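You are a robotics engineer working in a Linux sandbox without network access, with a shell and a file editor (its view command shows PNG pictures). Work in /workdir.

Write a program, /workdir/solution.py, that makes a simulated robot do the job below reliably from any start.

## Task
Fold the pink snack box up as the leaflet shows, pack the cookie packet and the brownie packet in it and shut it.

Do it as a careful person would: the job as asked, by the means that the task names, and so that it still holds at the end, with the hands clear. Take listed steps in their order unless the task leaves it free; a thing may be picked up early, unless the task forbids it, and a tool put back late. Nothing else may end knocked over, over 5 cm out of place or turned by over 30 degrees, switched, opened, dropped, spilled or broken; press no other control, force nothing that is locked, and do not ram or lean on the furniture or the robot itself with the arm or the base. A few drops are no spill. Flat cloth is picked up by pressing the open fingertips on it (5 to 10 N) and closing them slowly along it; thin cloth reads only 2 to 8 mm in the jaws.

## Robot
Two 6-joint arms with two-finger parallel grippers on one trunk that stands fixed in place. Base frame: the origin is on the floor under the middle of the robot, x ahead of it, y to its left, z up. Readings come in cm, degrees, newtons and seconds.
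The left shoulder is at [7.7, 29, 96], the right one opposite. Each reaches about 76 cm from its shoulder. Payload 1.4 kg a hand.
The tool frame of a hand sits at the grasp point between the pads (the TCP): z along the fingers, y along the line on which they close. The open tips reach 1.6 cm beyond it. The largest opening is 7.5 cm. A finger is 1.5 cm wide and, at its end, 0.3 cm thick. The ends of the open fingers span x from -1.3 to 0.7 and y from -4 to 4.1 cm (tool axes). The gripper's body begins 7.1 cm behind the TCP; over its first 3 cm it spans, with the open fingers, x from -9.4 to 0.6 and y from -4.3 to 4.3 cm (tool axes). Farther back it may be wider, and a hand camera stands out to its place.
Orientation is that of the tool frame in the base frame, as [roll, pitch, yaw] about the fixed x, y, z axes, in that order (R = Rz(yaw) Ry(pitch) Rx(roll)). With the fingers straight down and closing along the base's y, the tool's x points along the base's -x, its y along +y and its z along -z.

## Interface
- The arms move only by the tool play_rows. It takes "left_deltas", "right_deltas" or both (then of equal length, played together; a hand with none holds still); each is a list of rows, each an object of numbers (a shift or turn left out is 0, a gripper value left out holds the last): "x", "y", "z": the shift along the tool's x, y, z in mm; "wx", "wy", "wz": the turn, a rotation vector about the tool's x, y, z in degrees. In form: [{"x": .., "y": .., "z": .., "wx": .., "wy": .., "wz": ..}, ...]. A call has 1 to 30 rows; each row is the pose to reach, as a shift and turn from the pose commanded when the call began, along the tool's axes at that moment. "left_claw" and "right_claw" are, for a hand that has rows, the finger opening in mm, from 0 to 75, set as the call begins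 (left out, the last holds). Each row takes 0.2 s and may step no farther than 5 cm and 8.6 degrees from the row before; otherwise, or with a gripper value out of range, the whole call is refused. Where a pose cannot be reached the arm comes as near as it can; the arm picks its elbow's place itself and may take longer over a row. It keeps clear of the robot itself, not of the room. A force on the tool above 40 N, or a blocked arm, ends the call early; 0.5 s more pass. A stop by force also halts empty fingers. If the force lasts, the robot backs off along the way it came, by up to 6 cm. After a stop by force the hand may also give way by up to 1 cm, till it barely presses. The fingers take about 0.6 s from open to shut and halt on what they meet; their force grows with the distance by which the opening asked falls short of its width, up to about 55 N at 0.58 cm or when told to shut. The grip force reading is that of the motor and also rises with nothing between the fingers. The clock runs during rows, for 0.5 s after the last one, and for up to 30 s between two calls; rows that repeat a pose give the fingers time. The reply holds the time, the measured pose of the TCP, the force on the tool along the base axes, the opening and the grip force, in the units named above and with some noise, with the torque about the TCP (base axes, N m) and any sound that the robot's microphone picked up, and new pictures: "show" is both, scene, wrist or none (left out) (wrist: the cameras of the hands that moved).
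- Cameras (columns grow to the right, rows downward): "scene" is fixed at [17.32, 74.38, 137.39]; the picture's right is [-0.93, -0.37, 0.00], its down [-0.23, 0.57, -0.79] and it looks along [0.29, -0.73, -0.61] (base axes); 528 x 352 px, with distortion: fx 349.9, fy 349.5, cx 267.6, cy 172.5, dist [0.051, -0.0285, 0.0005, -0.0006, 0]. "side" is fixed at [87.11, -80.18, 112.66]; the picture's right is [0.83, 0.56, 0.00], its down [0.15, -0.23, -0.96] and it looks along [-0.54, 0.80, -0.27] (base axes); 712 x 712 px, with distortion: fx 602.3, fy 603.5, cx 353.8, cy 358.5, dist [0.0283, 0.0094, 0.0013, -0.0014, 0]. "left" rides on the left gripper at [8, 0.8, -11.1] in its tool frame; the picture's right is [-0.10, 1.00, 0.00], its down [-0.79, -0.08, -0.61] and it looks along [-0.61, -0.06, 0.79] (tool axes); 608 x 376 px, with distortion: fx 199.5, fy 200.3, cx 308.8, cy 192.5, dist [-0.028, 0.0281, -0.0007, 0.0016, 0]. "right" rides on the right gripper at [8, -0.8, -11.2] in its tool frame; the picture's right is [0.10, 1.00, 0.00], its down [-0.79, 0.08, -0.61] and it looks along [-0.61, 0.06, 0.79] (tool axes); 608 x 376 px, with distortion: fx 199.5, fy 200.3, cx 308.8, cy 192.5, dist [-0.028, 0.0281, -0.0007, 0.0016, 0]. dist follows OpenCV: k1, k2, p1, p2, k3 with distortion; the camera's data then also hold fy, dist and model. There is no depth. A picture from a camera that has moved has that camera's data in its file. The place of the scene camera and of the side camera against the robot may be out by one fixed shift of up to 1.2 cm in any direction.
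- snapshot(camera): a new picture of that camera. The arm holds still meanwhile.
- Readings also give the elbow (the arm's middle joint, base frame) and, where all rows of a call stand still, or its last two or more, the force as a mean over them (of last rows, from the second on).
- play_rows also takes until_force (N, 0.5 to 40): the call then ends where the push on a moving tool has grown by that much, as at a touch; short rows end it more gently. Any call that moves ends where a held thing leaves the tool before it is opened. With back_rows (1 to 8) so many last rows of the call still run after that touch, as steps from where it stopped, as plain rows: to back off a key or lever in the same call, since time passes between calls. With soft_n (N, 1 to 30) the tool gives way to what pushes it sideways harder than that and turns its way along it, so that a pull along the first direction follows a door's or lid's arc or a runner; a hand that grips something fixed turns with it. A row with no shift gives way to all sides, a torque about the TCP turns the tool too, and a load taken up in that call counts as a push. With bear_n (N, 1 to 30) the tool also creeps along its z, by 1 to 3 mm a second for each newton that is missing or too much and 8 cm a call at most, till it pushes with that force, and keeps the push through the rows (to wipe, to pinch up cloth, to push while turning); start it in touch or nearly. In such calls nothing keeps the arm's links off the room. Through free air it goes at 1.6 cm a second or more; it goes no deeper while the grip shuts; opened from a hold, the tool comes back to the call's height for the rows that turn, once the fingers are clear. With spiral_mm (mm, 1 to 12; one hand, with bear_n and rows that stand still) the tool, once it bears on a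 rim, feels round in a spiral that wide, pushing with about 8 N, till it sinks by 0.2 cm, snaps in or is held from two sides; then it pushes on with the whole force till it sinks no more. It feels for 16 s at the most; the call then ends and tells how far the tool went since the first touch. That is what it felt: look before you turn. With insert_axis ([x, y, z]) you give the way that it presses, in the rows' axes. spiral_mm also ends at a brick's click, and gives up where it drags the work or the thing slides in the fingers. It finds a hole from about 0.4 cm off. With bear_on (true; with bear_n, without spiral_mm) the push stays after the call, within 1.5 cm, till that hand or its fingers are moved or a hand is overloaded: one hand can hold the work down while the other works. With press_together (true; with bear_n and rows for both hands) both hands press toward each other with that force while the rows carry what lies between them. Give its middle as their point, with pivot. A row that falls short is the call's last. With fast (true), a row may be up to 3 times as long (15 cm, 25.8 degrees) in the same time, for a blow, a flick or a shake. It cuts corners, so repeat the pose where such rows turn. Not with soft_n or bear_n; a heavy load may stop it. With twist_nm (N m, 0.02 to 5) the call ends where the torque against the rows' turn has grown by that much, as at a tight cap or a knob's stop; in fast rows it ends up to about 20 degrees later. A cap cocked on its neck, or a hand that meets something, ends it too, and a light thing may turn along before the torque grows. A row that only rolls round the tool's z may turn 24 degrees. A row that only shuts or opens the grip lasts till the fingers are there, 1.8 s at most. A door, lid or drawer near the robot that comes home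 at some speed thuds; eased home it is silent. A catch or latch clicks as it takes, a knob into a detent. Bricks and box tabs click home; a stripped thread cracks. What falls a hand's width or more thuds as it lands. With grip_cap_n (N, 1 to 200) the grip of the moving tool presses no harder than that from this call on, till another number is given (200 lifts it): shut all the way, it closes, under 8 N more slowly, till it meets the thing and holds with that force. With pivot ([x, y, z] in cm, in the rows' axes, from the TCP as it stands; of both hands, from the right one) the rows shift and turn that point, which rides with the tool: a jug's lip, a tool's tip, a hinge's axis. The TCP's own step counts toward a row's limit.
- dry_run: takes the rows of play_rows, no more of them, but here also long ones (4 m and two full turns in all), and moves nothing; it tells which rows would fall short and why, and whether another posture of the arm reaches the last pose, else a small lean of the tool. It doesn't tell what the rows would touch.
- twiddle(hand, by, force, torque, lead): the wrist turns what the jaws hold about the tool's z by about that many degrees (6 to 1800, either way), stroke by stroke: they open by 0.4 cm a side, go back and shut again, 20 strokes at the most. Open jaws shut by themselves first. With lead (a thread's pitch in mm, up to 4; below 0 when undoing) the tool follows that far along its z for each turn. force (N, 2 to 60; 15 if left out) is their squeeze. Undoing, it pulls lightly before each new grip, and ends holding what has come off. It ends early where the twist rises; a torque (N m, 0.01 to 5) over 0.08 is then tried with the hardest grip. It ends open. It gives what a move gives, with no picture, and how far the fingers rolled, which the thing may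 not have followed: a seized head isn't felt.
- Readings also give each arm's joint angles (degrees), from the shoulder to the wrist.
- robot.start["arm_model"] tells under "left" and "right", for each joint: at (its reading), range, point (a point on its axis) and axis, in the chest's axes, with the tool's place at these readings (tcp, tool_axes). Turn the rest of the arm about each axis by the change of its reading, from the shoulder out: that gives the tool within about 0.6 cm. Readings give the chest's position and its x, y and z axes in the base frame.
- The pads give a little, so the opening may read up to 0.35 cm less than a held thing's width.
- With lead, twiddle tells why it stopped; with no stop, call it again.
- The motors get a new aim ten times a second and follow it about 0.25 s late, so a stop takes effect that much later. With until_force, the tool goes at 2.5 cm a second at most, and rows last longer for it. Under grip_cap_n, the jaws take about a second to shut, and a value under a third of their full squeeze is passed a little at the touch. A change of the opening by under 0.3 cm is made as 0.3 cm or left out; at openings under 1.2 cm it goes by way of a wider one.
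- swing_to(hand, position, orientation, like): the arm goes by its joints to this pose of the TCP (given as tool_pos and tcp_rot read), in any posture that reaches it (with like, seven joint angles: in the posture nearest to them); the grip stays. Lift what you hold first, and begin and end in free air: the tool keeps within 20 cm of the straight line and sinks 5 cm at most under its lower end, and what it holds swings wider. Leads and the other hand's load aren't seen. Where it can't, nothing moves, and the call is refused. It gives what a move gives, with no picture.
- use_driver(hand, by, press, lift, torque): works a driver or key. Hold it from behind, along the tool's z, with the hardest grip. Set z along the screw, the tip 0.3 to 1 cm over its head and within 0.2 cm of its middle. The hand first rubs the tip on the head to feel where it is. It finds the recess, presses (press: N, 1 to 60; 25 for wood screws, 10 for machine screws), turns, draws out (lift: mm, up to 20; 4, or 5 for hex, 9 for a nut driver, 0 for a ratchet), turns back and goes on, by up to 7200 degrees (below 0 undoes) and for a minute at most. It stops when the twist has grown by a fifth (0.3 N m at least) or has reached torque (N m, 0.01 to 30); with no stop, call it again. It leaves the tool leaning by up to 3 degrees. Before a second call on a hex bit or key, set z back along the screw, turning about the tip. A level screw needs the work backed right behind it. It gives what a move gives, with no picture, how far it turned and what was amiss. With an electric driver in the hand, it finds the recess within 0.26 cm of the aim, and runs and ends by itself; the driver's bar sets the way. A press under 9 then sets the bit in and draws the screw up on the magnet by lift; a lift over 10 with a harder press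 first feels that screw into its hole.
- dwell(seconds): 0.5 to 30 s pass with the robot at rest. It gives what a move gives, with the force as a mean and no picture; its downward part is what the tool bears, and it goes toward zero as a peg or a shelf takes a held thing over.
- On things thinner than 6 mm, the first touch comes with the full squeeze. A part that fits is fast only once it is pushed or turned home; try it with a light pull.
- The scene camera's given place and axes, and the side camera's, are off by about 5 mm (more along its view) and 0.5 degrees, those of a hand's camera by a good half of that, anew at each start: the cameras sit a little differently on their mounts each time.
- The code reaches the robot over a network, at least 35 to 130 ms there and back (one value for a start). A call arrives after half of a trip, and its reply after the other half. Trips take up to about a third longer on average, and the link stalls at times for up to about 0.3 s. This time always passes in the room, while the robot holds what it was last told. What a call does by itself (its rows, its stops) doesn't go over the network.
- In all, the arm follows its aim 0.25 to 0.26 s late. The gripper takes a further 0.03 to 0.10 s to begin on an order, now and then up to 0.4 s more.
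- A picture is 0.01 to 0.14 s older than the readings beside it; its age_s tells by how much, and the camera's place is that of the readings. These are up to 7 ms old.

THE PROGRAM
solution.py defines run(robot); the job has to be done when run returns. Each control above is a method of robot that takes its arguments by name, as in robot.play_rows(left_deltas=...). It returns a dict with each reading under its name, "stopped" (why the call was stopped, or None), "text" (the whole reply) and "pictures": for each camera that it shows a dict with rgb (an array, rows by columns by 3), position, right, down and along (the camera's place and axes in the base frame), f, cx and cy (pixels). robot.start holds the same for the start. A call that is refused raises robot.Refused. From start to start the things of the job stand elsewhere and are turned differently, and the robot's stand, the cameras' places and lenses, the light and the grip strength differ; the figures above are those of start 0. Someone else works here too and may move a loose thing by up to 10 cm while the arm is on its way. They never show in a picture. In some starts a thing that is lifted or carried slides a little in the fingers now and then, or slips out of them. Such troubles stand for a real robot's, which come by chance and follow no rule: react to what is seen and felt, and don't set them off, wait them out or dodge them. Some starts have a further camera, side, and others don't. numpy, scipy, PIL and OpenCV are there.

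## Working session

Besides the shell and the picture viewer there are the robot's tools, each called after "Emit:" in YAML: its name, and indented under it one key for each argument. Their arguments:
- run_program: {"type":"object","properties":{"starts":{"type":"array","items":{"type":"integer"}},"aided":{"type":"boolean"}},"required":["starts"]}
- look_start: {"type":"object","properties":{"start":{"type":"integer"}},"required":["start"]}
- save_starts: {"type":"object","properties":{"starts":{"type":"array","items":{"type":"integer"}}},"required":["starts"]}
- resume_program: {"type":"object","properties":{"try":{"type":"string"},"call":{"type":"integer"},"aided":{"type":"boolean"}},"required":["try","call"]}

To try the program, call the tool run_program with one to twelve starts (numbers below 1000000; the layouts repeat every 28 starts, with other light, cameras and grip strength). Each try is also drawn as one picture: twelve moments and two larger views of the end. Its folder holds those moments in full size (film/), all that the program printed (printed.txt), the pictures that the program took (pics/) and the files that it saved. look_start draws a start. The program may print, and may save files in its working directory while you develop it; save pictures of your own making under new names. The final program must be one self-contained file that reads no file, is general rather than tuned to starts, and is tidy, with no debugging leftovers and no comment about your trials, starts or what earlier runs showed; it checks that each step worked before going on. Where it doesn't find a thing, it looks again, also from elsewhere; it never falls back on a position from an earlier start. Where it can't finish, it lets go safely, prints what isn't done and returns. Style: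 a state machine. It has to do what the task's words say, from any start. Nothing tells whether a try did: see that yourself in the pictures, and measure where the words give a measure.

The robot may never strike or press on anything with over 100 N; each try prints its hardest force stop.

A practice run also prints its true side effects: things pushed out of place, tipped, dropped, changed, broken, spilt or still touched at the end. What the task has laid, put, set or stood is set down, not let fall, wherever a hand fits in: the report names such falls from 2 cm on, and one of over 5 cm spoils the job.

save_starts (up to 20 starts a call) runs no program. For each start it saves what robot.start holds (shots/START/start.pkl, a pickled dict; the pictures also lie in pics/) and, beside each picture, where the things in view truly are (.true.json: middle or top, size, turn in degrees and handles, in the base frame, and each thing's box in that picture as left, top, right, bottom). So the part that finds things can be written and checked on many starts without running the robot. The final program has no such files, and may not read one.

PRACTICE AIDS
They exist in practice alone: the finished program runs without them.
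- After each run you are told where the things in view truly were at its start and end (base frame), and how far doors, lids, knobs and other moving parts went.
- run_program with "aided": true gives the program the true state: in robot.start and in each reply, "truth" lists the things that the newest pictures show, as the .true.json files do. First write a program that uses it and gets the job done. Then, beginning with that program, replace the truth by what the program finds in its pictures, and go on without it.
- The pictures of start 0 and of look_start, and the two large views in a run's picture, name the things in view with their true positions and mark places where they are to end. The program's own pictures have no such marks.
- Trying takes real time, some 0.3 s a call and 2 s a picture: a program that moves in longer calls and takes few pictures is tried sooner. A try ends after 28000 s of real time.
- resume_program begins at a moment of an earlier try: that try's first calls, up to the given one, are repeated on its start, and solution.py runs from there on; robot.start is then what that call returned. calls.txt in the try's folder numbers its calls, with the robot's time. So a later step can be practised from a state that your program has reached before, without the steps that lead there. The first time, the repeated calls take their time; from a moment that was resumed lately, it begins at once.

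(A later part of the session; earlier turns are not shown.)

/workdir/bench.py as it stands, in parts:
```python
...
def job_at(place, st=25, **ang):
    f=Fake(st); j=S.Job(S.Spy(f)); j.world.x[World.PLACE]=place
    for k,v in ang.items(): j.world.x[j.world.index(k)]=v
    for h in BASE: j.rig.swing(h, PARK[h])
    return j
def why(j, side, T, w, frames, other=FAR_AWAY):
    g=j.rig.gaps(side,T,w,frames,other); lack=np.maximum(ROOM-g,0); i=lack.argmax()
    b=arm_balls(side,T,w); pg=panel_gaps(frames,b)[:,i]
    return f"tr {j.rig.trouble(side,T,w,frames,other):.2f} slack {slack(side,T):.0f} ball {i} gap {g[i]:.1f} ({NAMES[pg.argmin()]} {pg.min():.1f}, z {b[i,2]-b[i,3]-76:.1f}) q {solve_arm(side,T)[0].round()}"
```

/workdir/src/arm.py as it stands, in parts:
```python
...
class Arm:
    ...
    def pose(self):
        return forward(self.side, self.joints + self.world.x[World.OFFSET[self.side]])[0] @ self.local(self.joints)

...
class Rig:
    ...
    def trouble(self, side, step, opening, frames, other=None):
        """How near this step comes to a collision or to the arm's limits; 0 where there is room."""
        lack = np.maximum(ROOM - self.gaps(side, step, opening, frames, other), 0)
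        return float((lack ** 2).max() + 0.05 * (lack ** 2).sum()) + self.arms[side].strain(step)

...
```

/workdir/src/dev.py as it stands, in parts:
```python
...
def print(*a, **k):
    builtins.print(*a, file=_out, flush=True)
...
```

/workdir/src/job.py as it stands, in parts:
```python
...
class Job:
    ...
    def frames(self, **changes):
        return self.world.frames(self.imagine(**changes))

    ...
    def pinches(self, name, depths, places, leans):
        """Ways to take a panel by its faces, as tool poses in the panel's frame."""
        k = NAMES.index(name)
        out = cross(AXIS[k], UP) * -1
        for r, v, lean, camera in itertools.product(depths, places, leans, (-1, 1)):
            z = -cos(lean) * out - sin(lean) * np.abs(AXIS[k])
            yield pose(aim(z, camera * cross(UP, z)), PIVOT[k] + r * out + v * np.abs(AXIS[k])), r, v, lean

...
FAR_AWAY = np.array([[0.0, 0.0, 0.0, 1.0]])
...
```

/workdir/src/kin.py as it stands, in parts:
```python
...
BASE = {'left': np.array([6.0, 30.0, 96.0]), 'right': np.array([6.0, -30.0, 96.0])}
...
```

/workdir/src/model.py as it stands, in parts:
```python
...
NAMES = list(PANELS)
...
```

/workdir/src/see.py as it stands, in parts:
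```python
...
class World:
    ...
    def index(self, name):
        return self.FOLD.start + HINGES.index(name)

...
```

```bash
cd /workdir; cat src/see.py; cat src/kin.py
```

```text
# ---------------------------------------------------------------- seeing
class View:
    """One picture with its lens, and the images that edges are sought in."""

    def __init__(self, name, picture):
        self.name, self.rgb = name, np.ascontiguousarray(picture['rgb'][..., :3])
        self.f = np.array([picture['f'], picture.get('fy', picture['f'])])
        self.c = np.array([picture['cx'], picture['cy']])
        self.dist = np.array(picture.get('dist', np.zeros(5)), float)
        axes = np.column_stack([picture['right'], picture['down'], picture['along']])
        self.given = pose(Rotation.from_matrix(axes).as_matrix(), picture['position'])
        self.size = np.array(self.rgb.shape[1::-1])
        im = cv2.GaussianBlur(self.rgb.astype(np.float32), (0, 0), 0.7)
        self.red = im[..., 0] - im[..., 1]
        self.light = np.log(im[..., 0] + im[..., 1] + im[..., 2] + 15)
        self.pink = pink_mask(im).astype(np.float32)
        self.nudge = np.zeros(6)
        self.joints = None
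        self.balls = np.zeros((0, 4))

    def project(self, T, X):
        P = (X - T[:3, 3]) @ T[:3, :3]
        z = np.maximum(P[..., 2], 0.2)
        x, y = P[..., 0] / z, P[..., 1] / z
        k1, k2, p1, p2, k3 = self.dist
        r = np.minimum(x * x + y * y, 4.0)
        s = 1 + r * (k1 + r * (k2 + r * k3))
        u = np.stack([x * s + 2 * p1 * x * y + p2 * (r + 2 * x * x), y * s + p1 * (r + 2 * y * y) + 2 * p2 * x * y], -1)
        return np.where(P[..., 2:] > 0.2, u * self.f + self.c, -1e4)

    def slopes(self, T, X):
        """How the pixels move with the points: n x 2 x 3."""
        u = self.project(T, X)
        return np.stack([(self.project(T, X + 0.01 * e) - u) * 100 for e in np.eye(3)], -1)

    def rays(self, T, pixels):
        K = np.array([[self.f[0], 0, self.c[0]], [0, self.f[1], self.c[1]], [0, 0, 1]])
        x = cv2.undistortPoints(np.asarray(pixels, float).reshape(-1, 1, 2), K, self.dist).reshape(-1, 2)
        return np.c_[x, np.ones(len(x))] @ T[:3, :3].T

    def within(self, u, margin=3):
        return ((u > margin) & (u < self.size - 1 - margin)).all(-1)

    def fingertip(self, near):
        """The pixel of a dark fingertip that stands out clearly against the card near this one, or None."""
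        corner = np.round(near).astype(int) - (14, 14)
        patch = self.rgb[corner[1]:corner[1] + 30, corner[0]:corner[0] + 29, 0].astype(np.float32)
        dark, bright = np.percentile(patch, (3, 80))
        mask = cv2.resize(patch, None, fx=4, fy=4, interpolation=cv2.INTER_CUBIC) < (dark + bright) / 2
        labels = cv2.connectedComponents(mask.astype(np.uint8))[1]
        label = np.bincount(labels[-12, 36:80], minlength=2)[1:].argmax() + 1
        ys, xs = np.nonzero(labels == label)
        if bright < 2 * dark or len(ys) < 300 or not 12 < ys.min() < 90:
            return None
        top, wedge = ys < ys.min() + 8, ys < ys.min() + 20
        tip = corner + (np.array([xs[top].mean(), ys.min()]) + 0.5) / 4 - 0.5
        around = sample(self.pink, (tip + np.array([(-5, 0), (-3, -3), (0, -4), (3, -3), (5, 0)]))[None])
        return tip if np.ptp(xs[top]) < 28 and np.ptp(xs[wedge]) < 44 and around.min() > 0.5 else None

    def top_view(self, T, image, xs, ys, z):
        X = np.stack(np.broadcast_arrays(xs[:, None], ys[None, :], z), -1)
        u = self.project(T, X).astype(np.float32)
        return cv2.remap(image, u[..., 0], u[..., 1], cv2.INTER_LINEAR), self.within(u, 1), X


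def hidden(balls, eye, X):
    """Which points lie behind these balls."""
    d, c = X - eye, balls[:, :3] - eye
    length = np.linalg.norm(d, axis=1, keepdims=True)
    along = (d / length) @ c.T
    across = (c * c).sum(1) - along ** 2
    reach = balls[:, 3] * 1.15 + 0.25
    return ((along > 3.0) & (along < length + 0.5 * reach) & (across < reach ** 2)).any(1)


def sample(image, u):
    u = np.clip(u, -5, 5000).astype(np.float32)
    return cv2.remap(image, u[..., 0], u[..., 1], cv2.INTER_LINEAR, borderMode=cv2.BORDER_REPLICATE)


def pink_mask(im):
    r, g, b = im[..., 0] + 1, im[..., 1] + 1, im[..., 2] + 1
    return (r > 70) & (g < 0.88 * r) & (g > 0.42 * r) & (b > 0.85 * g) & (b < 1.03 * r)


def shifted(T, x):
    return T @ pose(from_turn(x[:3]), x[3:6])


# Points on the panels' rims as a view shows them. gap: the table lies behind; band: width of the cut edge in pixels.
Rim = collections.namedtuple('Rim', 'point panel pixel normal gap band weight')


class World:
    """What is known of the box and of the cameras' and joints' errors, as one Gaussian estimate."""
    OFFSET = {'left': slice(0, 6), 'right': slice(6, 12)}
    MOUNT = {'left': slice(12, 18), 'right': slice(18, 24), 'scene': slice(24, 30), 'side': slice(30, 36)}
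    TABLE, PLACE, TIP, FOLD = 36, slice(37, 40), slice(40, 43), slice(43, 43 + len(HINGES))
    SIZE = 43 + len(HINGES)
    NUDGE = np.array([0.3, 0.3, 0.3, 0.15, 0.15, 0.15])

    def __init__(self, start):
        self.x = np.zeros(self.SIZE)
        self.x[self.TABLE] = 76.0
        spread = ([1.5, 1.5, 2, 3, 3, 3] * 2 + [0.4, 0.4, 0.4, 0.25, 0.25, 0.25] * 2 + [0.5, 0.5, 0.5, 0.8, 0.8, 1.0] * 2
                  + [0.5, 50, 50, 90, 0.01, 0.01, 0.01] + [0.01] * len(HINGES))
        self.P = np.diag(np.square(spread))
        self.lens = {s: inv(read_pose(start, s)) @ View(s, start['pictures'][s]).given for s in BASE}

    def box(self, x=None):
        x = self.x if x is None else x
        (px, py, yaw), (a, b, lift) = x[self.PLACE], x[self.TIP]
        return pose(rot(UP, yaw) @ from_turn([a, b, 0]), [px, py, x[self.TABLE] + lift])

    def frames(self, x=None):
        x = self.x if x is None else x
        return panel_frames(self.box(x), x[self.FOLD])

    def index(self, name):
        return self.FOLD.start + HINGES.index(name)

    def angle(self, name):
        return float(self.x[self.index(name)])

    def doubt(self, name):
        return math.sqrt(self.P[self.index(name), self.index(name)])

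    def forget(self, i, value, spread):
        self.x[i] = value
        self.P[i, :] = self.P[:, i] = 0
        self.P[i, i] = spread ** 2

    def expect(self, spread=10.0, **angles):
        for name, value in angles.items():
            self.forget(self.index(name), value, spread)

    def suppose(self, x, toward=None):
        """Take this state of the box, which may also lie some way toward another."""
        self.x[self.PLACE.start:] = x[self.PLACE.start:]
        if toward is not None:
            self.P = self.P + np.outer(toward - x, toward - x)

    def level(self):
        """The box stands flat on the table."""
        for i in range(self.TIP.start, self.TIP.stop):
            self.forget(i, 0, 0.01)

    def loosen(self, shift=0.5, turn=2.0, tip=0.0):
        i = np.arange(self.PLACE.start, self.TIP.stop)
        self.P[i, i] += np.square([shift, shift, turn, tip, tip, tip / 6])

    def camera(self, view, x=None, nudge=None):
        x = self.x if x is None else x
        T = view.given
        if view.name in BASE:
            T = forward(view.name, view.joints + x[self.OFFSET[view.name]])[0] @ self.lens[view.name]
        return shifted(shifted(T, x[self.MOUNT[view.name]]), view.nudge if nudge is None else nudge)

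    def rim(self, view, T, frames, angles):
        """The rim points that this view should show."""
        eye, F = T[:3, 3], frames[RIM_PANEL]
        X = np.einsum('nij,nj->ni', F[:, :3, :3], RIM_POINT) + F[:, :3, 3]
        N, Z = np.einsum('nij,nj->ni', F[:, :3, :3], RIM_NORMAL), F[:, :3, 2]
        along, depth = np.cross(Z, N), np.linalg.norm(X - eye, axis=1, keepdims=True)
        sight = (X - eye) / depth
        facing = (Z * sight).sum(1)
        out = np.cross(along, sight) * np.sign(facing)[:, None]
        spread = np.linalg.norm(out, axis=1, keepdims=True)
        out /= np.maximum(spread, 1e-6)
        crease = RIM_JOINED >= 0
        behind = (np.einsum('nij,nj->ni', frames[RIM_JOINED][:, :3, :3], RIM_NORMAL) * out).sum(1) < 0
        outline = np.where(crease, behind & (np.abs(angles[RIM_JOINED - 1]) > 25), True)
        to_face = np.where(crease[:, None], out, -Z * np.sign(facing)[:, None]) * CARD / 2
        pixel = depth / view.f[0] * np.maximum(sight @ T[:3, 2], 0.3)[:, None] ** 1.5
        band = np.maximum(-2 * (to_face * out).sum(1), 0) / pixel[:, 0]
        keep = view.within(view.project(T, X)) & (spread[:, 0] > 0.3) & outline & ((np.abs(facing) > 0.08) | (band > 1.2))
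        i = np.nonzero(keep)[0]
        i = i[~hidden(view.balls, eye, X[i])]
        face, step = X[i] + to_face[i], out[i] * pixel[i]
        near = 1 - 0.45 / np.maximum(np.abs(facing[i]), 0.3) / depth[i, 0]
        free = first_hit(frames, eye, face - 0.5 * step)[1] > near
        backed = first_hit(frames, eye, face - 2.5 * step)[0] >= 0
        beyond, far = first_hit(frames, eye, face + (2.5 + band[i, None]) * step)
        gap = (beyond < 0) | (RIM_SLOT[i] & (beyond == 0))
        free &= backed & (gap | ((far - 1) * depth[i, 0] > 0.7))
        i, gap = i[free], gap[free]
        band = np.where(gap | (band[i] < 1.2), 0, band[i])
        X = X[i] + to_face[i] * (band == 0)[:, None]
        u = view.project(T, X)
        t = view.project(T, X + 0.05 * along[i]) - u
        length = np.linalg.norm(t, axis=1)
        n = np.c_[t[:, 1], -t[:, 0]] / length[:, None]
        n *= np.sign(((view.project(T, X + 0.05 * out[i]) - u) * n).sum(1))[:, None]
        sure = gap | (band > 0)
        return Rim(X, RIM_PANEL[i], u, n, gap, band, np.minimum(1.0, length * 9 / 5) * np.where(sure, 1.0, 0.4))

    @staticmethod
    def seek(view, rim, reach):
        """Along each normal, the offset of the likeliest edge within its reach, and whether there is one."""
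        most = int(np.ceil(reach.max())) + 3
        s = np.arange(-most, most + 0.1, 0.5)
        n = rim.normal[:, None]
        Q = rim.pixel[:, None] + n * s[None, :, None]
        t, aside = n[..., ::-1] * (-1.3, 1.3), n * (rim.band[:, None, None] / 2 + 1.2)
        smooth = lambda im, Q: (sample(im, Q) + sample(im, Q + t) + sample(im, Q - t)) / 3
        red, light = smooth(view.red, Q), smooth(view.light, Q)
        pink = sample(view.pink, Q) * view.within(Q, 1)
        s, middle = s[5:-5], Q[:, 5:-5]
        level = np.maximum(red[:, :-10], 25)
        cut = (red[:, 3:-7] - red[:, 7:-3]) / level * (red[:, 10:] < 0.6 * level) * view.within(Q[:, 10:], 1)
        shade = np.abs(light[:, 3:-7] - light[:, 7:-3]) * pink[:, 10:]
        strength = np.where(rim.gap[:, None], cut / 0.22, shade / 0.035) * pink[:, :-10]
        sides = np.minimum(smooth(view.red, middle - aside), smooth(view.red, middle + aside))
        strength = np.where(rim.band[:, None] > 0, (sides - red[:, 5:-5]) / np.maximum(sides, 20) / 0.18, strength)
        score = np.minimum(strength, 2.0 + 0.1 * strength) * np.exp(-0.7 * (s / reach[:, None]) ** 2)
        peak = np.zeros_like(strength, bool)
        peak[:, 1:-1] = (strength[:, 1:-1] >= strength[:, :-2]) & (strength[:, 1:-1] > strength[:, 2:])
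        score *= peak & (np.abs(s) <= reach[:, None]) & (strength > 1)
        k = np.clip(score.argmax(1), 1, len(s) - 2)
        i = np.arange(len(k))
        a, b, c = strength[i, k - 1], strength[i, k], strength[i, k + 1]
        return s[k] + 0.5 * np.clip(0.5 * (a - c) / np.minimum(a - 2 * b + c, -1e-6), -0.5, 0.5), score[i, k] > 0

    def jacobian(self, view, x, nudge, X, panel, frames):
        """How points on the panels move, as the camera sees it, with the estimate and the view's own nudge."""
        J = np.zeros((len(X), 3, self.SIZE + 6))
        T, B = self.camera(view, x, nudge), frames[0]
        own = list(range(self.SIZE)[self.MOUNT[view.name]]) + list(range(self.SIZE, self.SIZE + 6))
        if view.name in BASE:
            own += list(range(self.SIZE)[self.OFFSET[view.name]])
        for j in own:
            y = np.r_[x, nudge]
            y[j] += 0.01
            J[:, :, j] = (apply(T @ inv(self.camera(view, y[:-6], y[-6:])), X) - X) * 100
        for j in range(self.TABLE, self.FOLD.start):
            y = x.copy()
            y[j] += 0.01
            J[:, :, j] = (apply(self.box(y) @ inv(B), X) - X) * 100
        for k in range(1, len(NAMES)):
            moved = CARRIES[k, panel]
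            axis, pivot = frames[k][:3, :3] @ AXIS[k], apply(frames[k], PIVOT[k])
            J[moved, :, self.FOLD.start + k - 1] = np.cross(axis, X[moved] - pivot) * math.pi / 180
        return J

    def fit(self, views, rounds=9, guess=None):
        """Bring the estimate to the edges in these views. Gives it, its covariance and how well it agrees."""
        m = self.SIZE
        mean = np.r_[self.x, np.zeros(6 * len(views))]
        P = np.zeros((len(mean),) * 2)
        P[:m, :m] = self.P
        P[m:, m:] = np.diag(np.concatenate([(self.NUDGE * (1 if v.name in BASE else 0.05)) ** 2 for v in views]))
        prior, y, C = np.linalg.inv(P), mean.copy(), P
        if guess is not None:
            y[:m] = guess
        for turn in range(rounds):
            H, g = prior.copy(), prior @ (mean - y)
            frames = self.frames(y[:m])
            seen, agreed = np.zeros(len(NAMES)), np.zeros(len(NAMES))
            for k, view in enumerate(views):
                cols = np.r_[:m, m + 6 * k:m + 6 * k + 6]
                T = self.camera(view, y[:m], y[cols[-6:]])
                rim = self.rim(view, T, frames, y[self.FOLD])
                if len(rim.point) < 3:
                    continue
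                J = self.jacobian(view, y[:m], y[cols[-6:]], rim.point, rim.panel, frames)
                J = np.einsum('ni,nij,njk->nk', rim.normal, view.slopes(T, rim.point), J)
                spread = np.sqrt(np.maximum(((J @ P[np.ix_(cols, cols)]) * J).sum(1), 0))
                reach = np.clip(2.5 * np.minimum(spread, 14) * 0.62 ** turn, 2.5, 35)
                d, found = self.seek(view, rim, reach)
                w = found * rim.weight / np.maximum(1.0, reach / 3) ** 2 / (1 + (d / np.maximum(0.9, reach / 2.5)) ** 2)
                H[np.ix_(cols, cols)] += J.T @ (J * w[:, None])
                g[cols] += J.T @ (w * d)
                np.add.at(seen, rim.panel, rim.weight)
                np.add.at(agreed, rim.panel, rim.weight * found * (np.abs(d) < 1.6))
            C = np.linalg.inv(H)
            y = y + C @ g
        return {'x': y[:m], 'P': (C[:m, :m] + C[:m, :m].T) / 2, 'nudges': y[m:].reshape(-1, 6), 'seen': seen,
                'agreed': agreed, 'share': agreed.sum() / max(seen.sum(), 1.0)}

    def agreement(self, views, nudges, x):
        """How many more of the rim points show where this estimate has them than don't."""
        frames, score = self.frames(x), 0.0
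        for view, nudge in zip(views, nudges):
            rim = self.rim(view, self.camera(view, x, nudge), frames, x[self.FOLD])
            if len(rim.point):
                d, found = self.seek(view, rim, np.full(len(rim.point), 4.0))
                score += (rim.weight * (1.5 * found * np.exp(-(d / 3) ** 2) - 0.5)).sum()
        return score

    def search(self, views):
        """A fit, for which each fold that is in doubt is also tried at angles far from the expected one."""
        fit = self.fit(views)
        for name in [n for n in HINGES if self.doubt(n) > 3.5]:
            i, x, scores = self.index(name), fit['x'].copy(), {}
            for x[i] in np.arange(max(self.x[i] - 6 * self.doubt(name), -4), self.x[i] + 6 * self.doubt(name), 3.0):
                scores[x[i]] = self.agreement(views, fit['nudges'], x)
            best = max(scores, key=scores.get)
            if abs(best - fit['x'][i]) > 3 and scores[best] > self.agreement(views, fit['nudges'], fit['x']) + 2:
                self.forget(i, best, 3.5)
                fit = self.fit(views)
        fit['score'] = self.agreement(views, fit['nudges'], fit['x'])
        return fit

    def accept(self, fit, views):
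        self.x, self.P = fit['x'], fit['P']
        for view, nudge in zip(views, fit['nudges']):
            view.nudge = nudge

    def fit_tips(self, view, opening):
        """Correct a hand camera's mount by where its own fingertips show against the card."""
        side, count = view.name, 0
        cols = np.arange(self.SIZE)[self.MOUNT[side]]
        for sign in ((-1, 1) if opening > 1 else (0,)):
            X = np.array([[0.72, sign * (opening / 2 + 0.14), 1.6]])
            at = lambda m: view.project(shifted(self.lens[side], m), X)[0]
            u = at(self.x[cols])
            found = view.fingertip(u)
            if found is None:
                continue
            J = np.zeros((2, self.SIZE))
            J[:, cols] = np.array([(at(self.x[cols] + 0.01 * e) - u) * 100 for e in np.eye(6)]).T
            weight = np.linalg.inv(J @ self.P @ J.T + np.eye(2) * 0.5 ** 2)
            if (found - u) @ weight @ (found - u) > 12:
                continue
            K = self.P @ J.T @ weight
            self.x = self.x + K @ (found - u)
            self.P = self.P - K @ J @ self.P
            count += 1
        return count
import collections
import functools
import itertools
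import math
import time

import cv2
import numpy as np
from scipy.spatial.distance import cdist
from scipy.spatial.transform import Rotation

UP = np.array([0.0, 0.0, 1.0])


def unit(v):
    v = np.asarray(v, float)
    return v / np.linalg.norm(v)


def cos(deg):
    return math.cos(math.radians(deg))


def sin(deg):
    return math.sin(math.radians(deg))


def cross(a, b):
    return np.array([a[1] * b[2] - a[2] * b[1], a[2] * b[0] - a[0] * b[2], a[0] * b[1] - a[1] * b[0]])


def rot(axis, deg):
    return Rotation.from_rotvec(unit(axis) * math.radians(deg)).as_matrix()


def pose(R=None, p=(0, 0, 0)):
    T = np.eye(4)
    if R is not None:
        T[:3, :3] = R
    T[:3, 3] = p
    return T


def inv(T):
    return pose(T[:3, :3].T, -T[:3, :3].T @ T[:3, 3])


def apply(T, P):
    return np.asarray(P, float) @ T[:3, :3].T + T[:3, 3]


def turn_of(R):
    return np.degrees(Rotation.from_matrix(R).as_rotvec())


def from_turn(w):
    return Rotation.from_rotvec(np.radians(w)).as_matrix()


def aim(z, x):
    """Tool axes with the fingers along z and the camera side as near to x as may be."""
    z = unit(z)
    x = unit(np.asarray(x, float) - z * np.dot(x, z))
    return np.column_stack([x, cross(z, x), z])


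def blend(A, B, s):
    R = A[:3, :3] @ from_turn(s * turn_of(A[:3, :3].T @ B[:3, :3]))
    return pose(R, A[:3, 3] + s * (B[:3, 3] - A[:3, 3]))


BASE = {'left': np.array([6.0, 30.0, 96.0]), 'right': np.array([6.0, -30.0, 96.0])}
UPPER, FORE, FORE_BEND, LINK4, LINK6, TOOL_OFF = 26.4, 25.22, 13.77, 7.4, 16.65, 4.4
LIMITS = np.array([[-148, 173], [-88, 118], [2, 175], [-88, 88], [2, 178], [-118, 118]], float)


def solve_arm(side, T):
    """Joint angles (base, shoulder, elbow, pitch, swing, roll), the spare reach and the link points."""
    x, z, p = T[:3, 0], T[:3, 2], T[:3, 3]
    W = p - TOOL_OFF * x - LINK6 * z - BASE[side]
    a = math.atan2(W[1], W[0])
    r = np.array([math.cos(a), math.sin(a), 0.0])
    n = np.array([-r[1], r[0], 0.0])
    swing = math.asin(np.clip(z @ n, -1, 1))
    dip = math.atan2(-z[2], z @ r)
    d = math.cos(dip) * r - math.sin(dip) * UP
    P = W - LINK4 * d - 2.0 * r
    u, v = P @ r, P[2]
    L = math.hypot(u, v)
    spare = UPPER + FORE - L
    c = np.clip((L * L - UPPER ** 2 - FORE ** 2) / (2 * UPPER * FORE), -1, 1)
    bend = math.acos(c)
    lean = math.atan2(u, v) - math.atan2(FORE * math.sin(bend), UPPER + FORE * c)
    q2, q3 = math.degrees(lean), math.degrees(bend) + FORE_BEND
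    q4 = math.degrees(dip) + 90 - q2 - q3
    x0 = cross(n, d)
    q6 = math.degrees(math.atan2(cross(x0, x) @ z, x0 @ x))
    q = np.array([math.degrees(a), q2, q3, q4, 90 + math.degrees(swing), q6])
    S = BASE[side] + 2.0 * r
    elbow = S + UPPER * (math.sin(lean) * r + math.cos(lean) * UP)
    return q, spare, np.array([S, elbow, S + P, BASE[side] + W])


def forward(side, q):
    """Tool pose at these joint angles, and the Jacobian there (metres and radians)."""
    a, q2, q3, q4, q5, q6 = np.radians(q)
    r = np.array([math.cos(a), math.sin(a), 0.0])
    n = np.array([-r[1], r[0], 0.0])
    S = BASE[side] + 2.0 * r
    E = S + UPPER * (math.sin(q2) * r + math.cos(q2) * UP)
    b = q2 + q3 - math.radians(FORE_BEND)
    P = E + FORE * (math.sin(b) * r + math.cos(b) * UP)
    dip = q2 + q3 + q4 - math.pi / 2
    d = math.cos(dip) * r - math.sin(dip) * UP
    W = P + LINK4 * d
    z = math.sin(q5) * d - math.cos(q5) * n
    x0 = cross(n, d)
    x = math.cos(q6) * x0 + math.sin(q6) * cross(z, x0)
    T = pose(np.column_stack([x, cross(z, x), z]), W + TOOL_OFF * x + LINK6 * z)
    axes = np.array([UP, n, n, n, -x0, z])
    points = np.array([BASE[side], S, E, P, W, W])
    return T, np.vstack([np.cross(axes, T[:3, 3] - points).T / 100, axes.T])


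def slack(side, T):
    """How far the pose is from the arm's limits, in degrees (below 0: out of reach)."""
    q, spare, _ = solve_arm(side, T)
    m = min((q - LIMITS[:, 0]).min(), (LIMITS[:, 1] - q).min())
    return min(m, (spare - 0.3) * 10)


def read_pose(reply, side):
    R = Rotation.from_euler('xyz', reply[side + '_tcp_rot'], degrees=True).as_matrix()
    return pose(R, reply[side + '_tool_pos'])
```

```bash
cd /workdir; cat bench.py t7.py; cat fake.py; tail -30 runs/025_start25/out.txt; ls runs/025_start25 | head -80
```

```text
import sys, os
if len(sys.argv)<2: sys.argv.append('25')
from fake import *
from solution import *
def job_at(place, st=25, **ang):
    f=Fake(st); j=S.Job(S.Spy(f)); j.world.x[World.PLACE]=place
    for k,v in ang.items(): j.world.x[j.world.index(k)]=v
    for h in BASE: j.rig.swing(h, PARK[h])
    return j
def why(j, side, T, w, frames, other=FAR_AWAY):
    g=j.rig.gaps(side,T,w,frames,other); lack=np.maximum(ROOM-g,0); i=lack.argmax()
    b=arm_balls(side,T,w); pg=panel_gaps(frames,b)[:,i]
    return f"tr {j.rig.trouble(side,T,w,frames,other):.2f} slack {slack(side,T):.0f} ball {i} gap {g[i]:.1f} ({NAMES[pg.argmin()]} {pg.min():.1f}, z {b[i,2]-b[i,3]-76:.1f}) q {solve_arm(side,T)[0].round()}"
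import sys; sys.argv=['x','25']
from bench import *
import pickle
state,n,job=pickle.load(open('runs/022_start25/ck_142_fold_ears.pkl','rb')); j=thaw(job); j.rig.robot=S.Spy(Fake(25))
print({k:round(j.world.angle(k)) for k in HINGES}, j.world.x[World.PLACE])
ear='ear_bR'; s=1
push = Push((ear,), (s * 12.8, 8.3), lambda a: j.imagine(**{ear: a}), 1.2, sway=(81,92))
first=j.world.angle(ear)-15
steps=j.pusher('right',push,span(first,162,45))
B=inv(j.world.box())
for a,st in zip(span(first,162,7),steps(first,162)):
    T=B@st.T
    print(round(a), apply(T,TIP).round(1), 'z',T[:3,2].round(2),'x',T[:3,0].round(2), why(j,'right',st.T,0,j.frames(back=90,**{ear:a})))
# kinematic stand-in: checks that a program runs and that its poses are reachable
import pickle, sys, json, numpy as np, os
os.environ.setdefault('ST', sys.argv[1])
import solution as S
from scipy.spatial.transform import Rotation
RIG=[]
_init=S.Rig.__init__
def init(s,r): _init(s,r); RIG.append(s)
S.Rig.__init__=init
class Fake:
    def __init__(s,st):
        s.start=pickle.load(open(f'shots/{st}/start.pkl','rb'))
        s.start['truth']=json.load(open(f'shots/{st}/pics/000_scene.true.json'))['things']
        s.r=dict(s.start); s.T={h:S.read_pose(s.r,h) for h in S.BASE}; s.t=0; s.n=0
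        s.lens={h:S.inv(s.T[h])@S.View(h,s.r['pictures'][h]).given for h in S.BASE}
    def rep(s):
        for h,T in s.T.items(): s.r[h+'_tool_pos']=T[:3,3].tolist(); s.r[h+'_tcp_rot']=Rotation.from_matrix(T[:3,:3]).as_euler('xyz',degrees=True).tolist()
        s.r['time']=s.t; s.n+=1; return dict(s.r)
    def play_rows(s,**k):
        P={}
        for h in S.BASE:
            if h+'_deltas' in k:
                P[h]=[s.T[h]@S.pose(S.from_turn([r['wx'],r['wy'],r['wz']]),np.array([r['x'],r['y'],r['z']])/10) for r in k[h+'_deltas']]
                w=min(P[h],key=lambda T:S.slack(h,T))
                if S.slack(h,w)<2: print('call',s.n+1,h,'slack',round(S.slack(h,w),1),S.solve_arm(h,w)[0].round())
                s.T[h]=P[h][-1]; n=len(P[h])
            if h+'_claw' in k: s.r[h+'_gripper_width']=max(k[h+'_claw']/10, 0.2)
        g=99;lo=99;sh=99;pk=99
        for i in range(n):
            a,b=(S.arm_balls(h,P[h][i] if h in P else s.T[h],s.r[h+'_gripper_width']) for h in S.BASE)
            g=min(g,(np.linalg.norm(a[:,None,:3]-b[None,:,:3],axis=-1)-a[:,3:]-b[:,3]).min())
            th=RIG[-1].things if RIG else []
            if len(th): pk=min(pk,(S.cdist(np.vstack([a,b])[:,:3],th[:,:3])-th[:,3]-np.vstack([a,b])[:,3:]).min())
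            c=np.vstack([a[48:-8],b[48:-8]]); lo=min(lo,(c[:,2]-c[:,3]-76).min())
            sh=min(sh,(np.hypot(np.maximum(c[:,0]-14,0),np.maximum(c[:,2]-89.5,0))-c[:,3]).min())
        if g<1 or lo<0.5 or sh<1.5 or pk<0.7: print('call',s.n+1,'arms gap %.1f table %.1f shelf %.1f packets %.1f'%(g,lo,sh,pk))
        s.t+=0.2*n+0.6; return s.rep()
    def swing_to(s,hand,position,orientation):
        s.T[hand]=S.pose(Rotation.from_euler('xyz',orientation,degrees=True).as_matrix(),position); return s.rep()
    def snapshot(s,camera):
        p=dict(s.start['pictures'][camera]); p['rgb']=p['rgb']*0; s.t+=0.2
        if camera in S.BASE:
            C=s.T[camera]@s.lens[camera]; p.update(position=C[:3,3],right=C[:3,0],down=C[:3,1],along=C[:3,2])
        s.n+=1; return dict(pictures={camera:p},text='',stopped=None,truth=s.start['truth'])
    def dwell(s,seconds): s.t+=seconds; return s.rep()
S.Arm.give=lambda *a:0
S.Arm.lag=lambda *a:np.zeros(6)
def touch(self,side,step,way=None): self.move({side:step}); return 0.0
S.Rig.touch=touch
S.Rig.look=lambda g,*c,**k:({'share':1.0,'seen':np.full(17,30.),'agreed':np.full(17,30.)},[g.view(x) for x in c])
S.Job.clicked=lambda s,since:s.rig.robot.n>since+2
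if __name__=="__main__":
    f=Fake(int(sys.argv[1])%28); S.run(f); print("time",round(f.t),"calls",f.n)
250 shut r 5.8,7.3,12.0 F -5,1,-1 w 0.0 
251 held r 5.8,7.4,12.0 F -5,1,-1 w 0.0 box=43.9,-0.8,-88,t6,z76.8
Roll(flap='wingL', place=18.3, tilt=-15, camera=-1, lean=0)
255 look  l 0.58 n86 d -1.3,-3.9,-0.3 F=97 B=85 lid=13/-0 tuck=52/3 efR=187 oR=106/90 tR=78/84 iR=90/96 efL=4 oL=68/90 tL=79/84 iL=88/95 
257 roll 25 l -10.6,4.0,11.5 F 2,-1,0 w 1.91 lid=2 wR=54 box=44.1,1.5,-90
258 roll 50 l -9.1,2.3,11.4 F -0,-1,1 w 3.11 box=43.6,1.1,-89
259 roll 75 l -7.8,2.0,11.8 F 0,-1,0 w 4.01 box=43.5,0.4,-89
260 roll 100 l -6.5,2.4,12.3 F 0,-0,-0 w 4.01 lid=1 box=43.5,-0.5,-91
261 roll 122 l -5.8,3.4,12.4 F 1,0,-0 w 3.31 box=43.5,-1.1,-92
262 roll 140 l -5.5,4.2,12.5 F 2,1,-0 w 2.41 box=43.5,-1.3,-93
263 shut l -4.9,6.2,12.7 F 1,-0,-1 w 0.24 B=91 lid=8 box=45.0,-1.9,-94
264 shut l -4.9,6.2,12.7 F 1,-0,-1 w 0.24 
265 held l -4.9,6.2,12.7 F 1,-0,-0 w 0.24 
270 look  l 0.63 n91 d 0.5,-1.4,-0.3 F=94 B=82/91 lid=10/1 tuck=18/3 efR=190/90 ebR=90 oR=108/90 tR=78/84 iR=90/96 efL=21 ebL=84/90 oL=71/90 tL=80/84 iL=146/95 wL=141/0 
270 free l -14.0,3.2,13.3 F 1,1,-1 w 4.15 lid=1 wL=0 box=43.6,-1.8,-92
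275 look  r 0.76 n122 d 0.6,-1.3,-2.0 F=99 B=85 lid=8/1 tuck=8/3 efR=226 ebR=98 oR=101/90 tR=118/84 iR=91/96 wR=80/54 efL=21/90 ebL=85/90 oL=58/90 tL=97/84 iL=146/95 wL=141/0 
275 free r 12.4,7.9,14.0 F -2,-0,-0 w 4.1 box=41.7,-1.6,-101
== 276 t717 -> close_lid lid=1 tuck=3 oR=90 tR=84 iR=96 wR=54 efL=90 ebL=90 oL=90 tL=84 iL=95 box=41.7,-1.6,-101
279 look  l 0.49 n96 d 0.6,-1.3,-2.0 F=99/90 B=85/91 lid=8/1 tuck=8/3 efR=226/90 ebR=98 oR=101 tR=118/84 iR=91/96 wR=80 efL=21/90 ebL=85/90 oL=58/90 tL=97/84 iL=146/95 wL=141/0 
283 press l -8.9,-2.5,5.2 F 1,0,-7 w 0.0 
285 look  r 0.49 n147 d 0.6,-1.3,-2.0 F=99/90 B=85/91 lid=8/1 tuck=8/3 efR=226 ebR=98 oR=101 tR=118/84 iR=91 wR=80/54 efL=21/90 ebL=85/90 oL=58/90 tL=97/84 iL=146/95 wL=141/0 
287 half r 2.9,1.5,14.0 F -2,-2,-2 w 0.0 lid=11 box=39.3,-1.5,-117
288 lid 50 r 3.0,0.2,12.6 F -1,-1,-1 w 0.0 lid=9 box=37.9,-0.9,-128
289 lid 60 r 3.1,-1.0,11.2 F -1,-1,-1 w 0.0 box=37.1,-0.5,-134
290 lid 70 r 3.3,-1.8,9.4 F -1,-2,-1 w 0.0 lid=7 box=36.3,0.1,-140
291 lid 80 r 3.4,-2.3,7.4 F -1,-2,-0 w 0.0 lid=6 box=35.9,0.4,-144
292 lid 90 r 3.5,-2.4,5.9 F -2,-2,-1 w 0.0 lid=4 box=35.8,0.5,-145
294 pressed r 4.8,-3.4,3.3 F 1,-1,1 w 0.0 lid=3 box=35.8,0.6,-145
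296 off r 2.7,1.2,14.1 F -1,-0,-0 w 0.0 tL=85 iL=94
== 296 t823 -> None F=90 B=91 lid=3 tuck=3 tR=84 wR=54 efL=90 ebL=90 oL=90 tL=85 iL=94 box=35.8,0.6,-145
calls.txt
ck_159_square_back.key
ck_159_square_back.pkl
ck_163_fold_side.key
ck_163_fold_side.pkl
ck_178_lock_side.key
ck_178_lock_side.pkl
ck_187_fold_side.key
ck_187_fold_side.pkl
ck_202_lock_side.key
ck_202_lock_side.pkl
ck_207_take_lid.key
ck_207_take_lid.pkl
ck_221_fold_tuck.key
ck_221_fold_tuck.pkl
ck_239_fold_wings.key
ck_239_fold_wings.pkl
ck_276_close_lid.key
ck_276_close_lid.pkl
ck_296_None.key
ck_296_None.pkl
film
film.png
log.pkl
o144_right.jpg
o150_right.jpg
o152_right.jpg
o158_right.jpg
o165_right.jpg
o189_left.jpg
o211_left.jpg
o218_left.jpg
o223_right.jpg
o238_right.jpg
o241_right.jpg
o255_left.jpg
o270_left.jpg
o275_right.jpg
o279_left.jpg
o285_right.jpg
out.txt
pics
printed.txt
solution.py
```

```bash
cd /workdir; cat > t8.py <<'EOF'
import sys; sys.argv=['x','25']
from bench import *
LOCK=dict(front=89,back=89,**{n+s:a for s in 'LR' for n,a in (('ear_f',90),('ear_b',90),('outer',90),('top',84),('inner',96))})
for place in [(44,0,-90),(41,0,-90),(44,8,-90),(44,0,-75),(44,0,-105),(44,14,-90)]:
    j=job_at(place,**LOCK)
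    for side,name,top in (('left','wingL',152),('right','wingR',152),('right','wingL',152),('left','wingR',152)):
        k=NAMES.index(name); fr=[j.frames(**{name:a}) for a in (0,50,100,top)]; res=[]
        for G,r,v,lean in j.pinches(name,(2.6,),(19.8,),range(25,126,10)):
            poses=[(F[k]@G,0.3,F) for F in fr]+[(fr[0][k]@G@pose(None,(0,0,-d)),2.6,fr[0]) for d in (0,5)]
            tr=[j.rig.trouble(side,T,w,F,FAR_AWAY) for T,w,F in poses]; n=int(np.argmax(tr))
            res.append((max(tr),lean,G[1,0]>0,G[0,0]>0,n,poses[n]))
        res.sort(key=lambda r:r[0])
        print(place,side,name,[(round(r[0],1),r[1],int(r[2]),r[4]) for r in res[:4]],why(j,side,*res[0][5]))
    j=job_at(place,**LOCK,wingL=90,wingR=90)
    for side in BASE:
        name='tuck';k=NAMES.index(name); fr=[j.frames(**{name:a}) for a in (0,40,80,115)]; res=[]
        for G,r,v,lean in j.pinches(name,(2.2,),(-4,0,4),range(-70,71,14)):
            poses=[(F[k]@G,0.3,F) for F in fr]+[(fr[0][k]@G@pose(None,(0,0,-d)),2.6,fr[0]) for d in (0,5)]
            tr=[j.rig.trouble(side,T,w,F,FAR_AWAY) for T,w,F in poses]; n=int(np.argmax(tr))
            res.append((max(tr),lean,v,G[1,0]>0,n,poses[n]))
        res.sort(key=lambda r:r[0])
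        print(place,side,name,[(round(r[0],1),r[1],r[2],int(r[3]),r[4]) for r in res[:4]],why(j,side,*res[0][5]))
EOF
python3 t8.py
```

```text
(44, 0, -90) left wingL [(np.float64(23.1), 75, 0, 3), (np.float64(31.4), 65, 0, 3), (33.2, 85, 0, 5), (np.float64(36.6), 55, 0, 3)] tr 23.15 slack -7 ball 53 gap -1.4 (tuck -1.4, z 20.6) q [-30.  66.  21.  95. 105. -92.]
(44, 0, -90) right wingR [(np.float64(23.1), 75, 0, 3), (np.float64(31.4), 65, 0, 3), (33.2, 85, 0, 5), (np.float64(36.6), 55, 0, 3)] tr 23.15 slack -7 ball 54 gap -1.4 (tuck -1.4, z 20.6) q [30. 66. 21. 95. 75. 92.]
(44, 0, -90) right wingL [(578.5, 105, 0, 5), (684.4, 85, 0, 5), (798.5, 115, 0, 3), (825.6, 95, 1, 3)] tr 578.46 slack -94 ball 0 gap 1.4 (wingL 1.4, z 16.9) q [ 41.  68.  14.  89. 102. -48.]
(44, 0, -90) left wingR [(578.5, 105, 0, 5), (684.4, 85, 0, 5), (798.5, 115, 0, 3), (825.6, 95, 1, 3)] tr 578.46 slack -94 ball 0 gap 1.4 (wingR 1.4, z 17.0) q [-41.  68.  14.  89.  78.  48.]
(44, 0, -90) left tuck [(np.float64(11.6), -70, -4, 1, 3), (np.float64(22.0), -70, 4, 0, 3), (np.float64(28.3), -56, 0, 1, 3), (np.float64(28.8), -70, 0, 1, 0)] tr 11.59 slack -3 ball 41 gap -0.9 (wingL -0.9, z 13.5) q [-12.  52. 113. -91.  31. -81.]
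(44, 0, -90) right tuck [(np.float64(11.6), 70, 4, 1, 3), (np.float64(22.0), 70, -4, 0, 3), (np.float64(28.3), 56, 0, 1, 3), (np.float64(28.8), 70, 0, 1, 0)] tr 11.59 slack -3 ball 17 gap -0.9 (wingR -0.9, z 13.5) q [ 12.  52. 113. -91. 149.  81.]
(41, 0, -90) left wingL [(np.float64(10.9), 85, 0, 3), (np.float64(11.3), 75, 0, 3), (np.float64(13.1), 65, 0, 3), (np.float64(18.5), 55, 0, 3)] tr 10.87 slack 8 ball 49 gap -1.4 (tuck -1.4, z 20.1) q [-28.  50.  51.  80.  95. -90.]
(41, 0, -90) right wingR [(np.float64(10.9), 85, 0, 3), (np.float64(11.3), 75, 0, 3), (np.float64(13.1), 65, 0, 3), (np.float64(18.5), 55, 0, 3)] tr 10.87 slack 8 ball 50 gap -1.4 (tuck -1.4, z 20.1) q [28. 50. 51. 80. 85. 90.]
(41, 0, -90) right wingL [(360.8, 105, 0, 5), (448.5, 85, 0, 5), (537.0, 115, 0, 3), (560.0, 95, 1, 3)] tr 360.84 slack -73 ball 0 gap 1.4 (wingL 1.4, z 16.9) q [ 43.  67.  14.  90. 102. -46.]
(41, 0, -90) left wingR [(360.8, 105, 0, 5), (448.5, 85, 0, 5), (537.0, 115, 0, 3), (560.0, 95, 1, 3)] tr 360.84 slack -73 ball 0 gap 1.4 (wingR 1.4, z 17.0) q [-43.  67.  14.  90.  78.  46.]
(41, 0, -90) left tuck [(np.float64(18.0), -70, -4, 1, 3), (np.float64(29.7), -70, 4, 0, 3), (np.float64(32.7), -70, 0, 1, 0), (np.float64(37.9), -56, 0, 1, 3)] tr 17.97 slack -8 ball 41 gap -0.9 (wingL -0.9, z 13.5) q [-13.  49. 121. -96.  32. -80.]
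(41, 0, -90) right tuck [(np.float64(18.0), 70, 4, 1, 3), (np.float64(29.7), 70, -4, 0, 3), (np.float64(32.7), 70, 0, 1, 0), (np.float64(37.9), 56, 0, 1, 3)] tr 17.97 slack -8 ball 17 gap -0.9 (wingR -0.9, z 13.5) q [ 13.  49. 121. -96. 148.  80.]
(44, 8, -90) left wingL [(np.float64(9.4), 35, 0, 3), (10.4, 75, 0, 3), (10.4, 65, 0, 3), (np.float64(10.6), 85, 0, 3)] tr 9.36 slack 7 ball 52 gap -1.2 (tuck -1.2, z 19.3) q [ -35.   51.   57.   81.  144. -101.]
(44, 8, -90) right wingR [(164.5, 75, 0, 3), (np.float64(177.0), 95, 0, 1), (206.0, 85, 0, 5), (208.2, 85, 1, 3)] tr 164.53 slack -46 ball 54 gap -1.4 (tuck -1.4, z 20.6) q [37. 71. 14. 99. 76. 99.]
(44, 8, -90) right wingL [(1301.9, 105, 0, 5), (1478.2, 85, 0, 5), (1679.6, 115, 0, 3), (1725.5, 95, 1, 3)] tr 1301.86 slack -144 ball 0 gap 1.4 (wingL 1.4, z 16.9) q [ 46.  69.  14.  87. 101. -43.]
(44, 8, -90) left wingR [(185.9, 105, 0, 5), (237.7, 85, 0, 5), (298.0, 115, 0, 2), (311.1, 95, 1, 2)] tr 185.90 slack -51 ball 0 gap 1.4 (wingR 1.4, z 17.0) q [-35.  66.  14.  93.  77.  54.]
(44, 8, -90) left tuck [(np.float64(26.2), -70, -4, 1, 3), (np.float64(26.4), -70, 0, 1, 3), (np.float64(36.0), -70, 4, 1, 3), (np.float64(39.7), -70, 4, 0, 3)] tr 26.18 slack -13 ball 41 gap -0.9 (wingL -0.9, z 13.5) q [  -1.   53.  114. -101.   21.  -89.]
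(44, 8, -90) right tuck [(np.float64(10.7), 70, -4, 0, 3), (np.float64(15.3), 56, -4, 0, 3), (np.float64(16.5), 70, 0, 0, 3), (np.float64(17.5), 56, 4, 1, 3)] tr 10.74 slack 2 ball 68 gap -0.7 (wingR -0.7, z 15.1) q [  40.   59.  107.  -86.  121. -108.]
(44, 0, -75) left wingL [(np.float64(11.2), 85, 0, 3), (np.float64(15.8), 75, 0, 3), (np.float64(33.4), 65, 0, 3), (38.8, 95, 1, 5)] tr 11.19 slack 7 ball 49 gap -1.4 (tuck -1.4, z 20.1) q [ -26.   50.   51.   81.   94. -103.]
(44, 0, -75) right wingR [(48.3, 45, 0, 5), (52.4, 35, 0, 5), (54.9, 55, 0, 5), (70.7, 65, 0, 5)] tr 48.28 slack -23 ball 0 gap 1.5 (wingR 1.5, z 15.8) q [ 11.  69.  14. 102. 135. -95.]
(44, 0, -75) right wingL [(523.4, 105, 0, 5), (594.7, 85, 0, 5), (720.6, 115, 0, 2), (747.0, 95, 1, 2)] tr 523.37 slack -89 ball 0 gap 1.4 (wingL 1.4, z 16.9) q [ 44.  67.  14.  92. 104. -60.]
(44, 0, -75) left wingR [(576.2, 105, 0, 5), (707.7, 85, 0, 5), (833.2, 115, 0, 3), (868.1, 95, 1, 3)] tr 576.17 slack -94 ball 0 gap 1.4 (wingR 1.4, z 17.0) q [-38.  68.  14.  87.  80.  36.]
(44, 0, -75) left tuck [(np.float64(22.4), -70, 4, 0, 3), (np.float64(31.3), -56, 4, 0, 3), (np.float64(34.0), -42, 4, 0, 3), (np.float64(34.4), -70, 0, 0, 3)] tr 22.41 slack -8 ball 68 gap -0.7 (wingL -0.7, z 15.1) q [-35.  54. 124. -96.  68. 109.]
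(44, 0, -75) right tuck [(np.float64(17.0), 70, 0, 1, 3), (np.float64(23.9), 70, -4, 0, 3), (np.float64(24.9), 56, 0, 1, 3), (27.8, 56, 4, 1, 5)] tr 17.02 slack 1 ball 48 gap -1.7 (wingR -1.7, z 11.0) q [ 17.  61.  95. -87. 158.  87.]
(44, 0, -105) left wingL [(48.3, 45, 0, 5), (52.4, 35, 0, 5), (54.9, 55, 0, 5), (70.7, 65, 0, 5)] tr 48.28 slack -23 ball 0 gap 1.5 (wingL 1.5, z 15.8) q [-11.  69.  14. 102.  45.  95.]
(44, 0, -105) right wingR [(np.float64(11.2), 85, 0, 3), (np.float64(15.8), 75, 0, 3), (np.float64(33.4), 65, 0, 3), (38.8, 95, 1, 5)] tr 11.19 slack 7 ball 50 gap -1.4 (tuck -1.4, z 20.1) q [ 26.  50.  51.  81.  86. 103.]
(44, 0, -105) right wingL [(576.2, 105, 0, 5), (707.7, 85, 0, 5), (833.2, 115, 0, 3), (868.1, 95, 1, 3)] tr 576.17 slack -94 ball 0 gap 1.4 (wingL 1.4, z 16.9) q [ 38.  68.  14.  87. 100. -36.]
(44, 0, -105) left wingR [(523.4, 105, 0, 5), (594.7, 85, 0, 5), (720.6, 115, 0, 2), (747.0, 95, 1, 2)] tr 523.37 slack -89 ball 0 gap 1.4 (wingR 1.4, z 17.0) q [-44.  67.  14.  92.  76.  60.]
(44, 0, -105) left tuck [(np.float64(17.0), -70, 0, 1, 3), (np.float64(23.9), -70, 4, 0, 3), (np.float64(24.9), -56, 0, 1, 3), (27.8, -56, -4, 1, 5)] tr 17.02 slack 1 ball 50 gap -1.7 (wingL -1.7, z 13.1) q [-17.  61.  95. -87.  22. -87.]
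(44, 0, -105) right tuck [(np.float64(22.4), 70, -4, 0, 3), (np.float64(31.3), 56, -4, 0, 3), (np.float64(34.0), 42, -4, 0, 3), (np.float64(34.4), 70, 0, 0, 3)] tr 22.41 slack -8 ball 68 gap -0.7 (wingR -0.7, z 15.1) q [  35.   54.  124.  -96.  112. -109.]
(44, 14, -90) left wingL [(10.4, 75, 0, 3), (10.4, 65, 0, 3), (10.6, 85, 0, 3), (11.3, 55, 0, 3)] tr 10.41 slack 18 ball 53 gap -1.4 (tuck -1.4, z 20.6) q [-14.  41.  67.  70. 104. -75.]
(44, 14, -90) right wingR [(468.6, 75, 0, 3), (471.9, 95, 0, 3), (488.6, 85, 0, 5), (579.2, 85, 1, 3)] tr 468.61 slack -83 ball 54 gap -1.4 (tuck -1.4, z 20.6) q [ 42.  72.  14.  99.  76. 104.]
(44, 14, -90) right wingL [(2112.5, 105, 0, 5), (2350.5, 85, 0, 5), (2633.0, 115, 0, 3), (2694.7, 95, 1, 3)] tr 2112.49 slack -185 ball 0 gap 1.4 (wingL 1.4, z 16.9) q [ 50.  71.  14.  85. 100. -39.]
(44, 14, -90) left wingR [(73.9, 85, 0, 5), (122.2, 95, 1, 2), (np.float64(128.4), 105, 0, 2), (np.float64(139.5), 115, 0, 2)] tr 73.90 slack -30 ball 0 gap 1.9 (wingR 1.9, z 17.1) q [ -28.   65.   14.  105.   94. -118.]
(44, 14, -90) left tuck [(np.float64(42.2), -70, 0, 1, 3), (np.float64(45.5), -70, 4, 1, 3), (np.float64(57.0), -70, -4, 1, 3), (np.float64(57.7), -56, 0, 1, 3)] tr 42.24 slack -16 ball 50 gap -1.7 (wingL -1.7, z 13.1) q [   2.   54.  114. -104.   19.  -92.]
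(44, 14, -90) right tuck [(np.float64(7.9), 70, -4, 0, 3), (np.float64(9.8), 70, 4, 0, 3), (np.float64(10.2), 70, 0, 0, 3), (np.float64(18.1), 56, 4, 0, 3)] tr 7.91 slack 9 ball 68 gap -0.7 (wingR -0.7, z 15.1) q [  45.   63.   95.  -77.  116. -109.]
```

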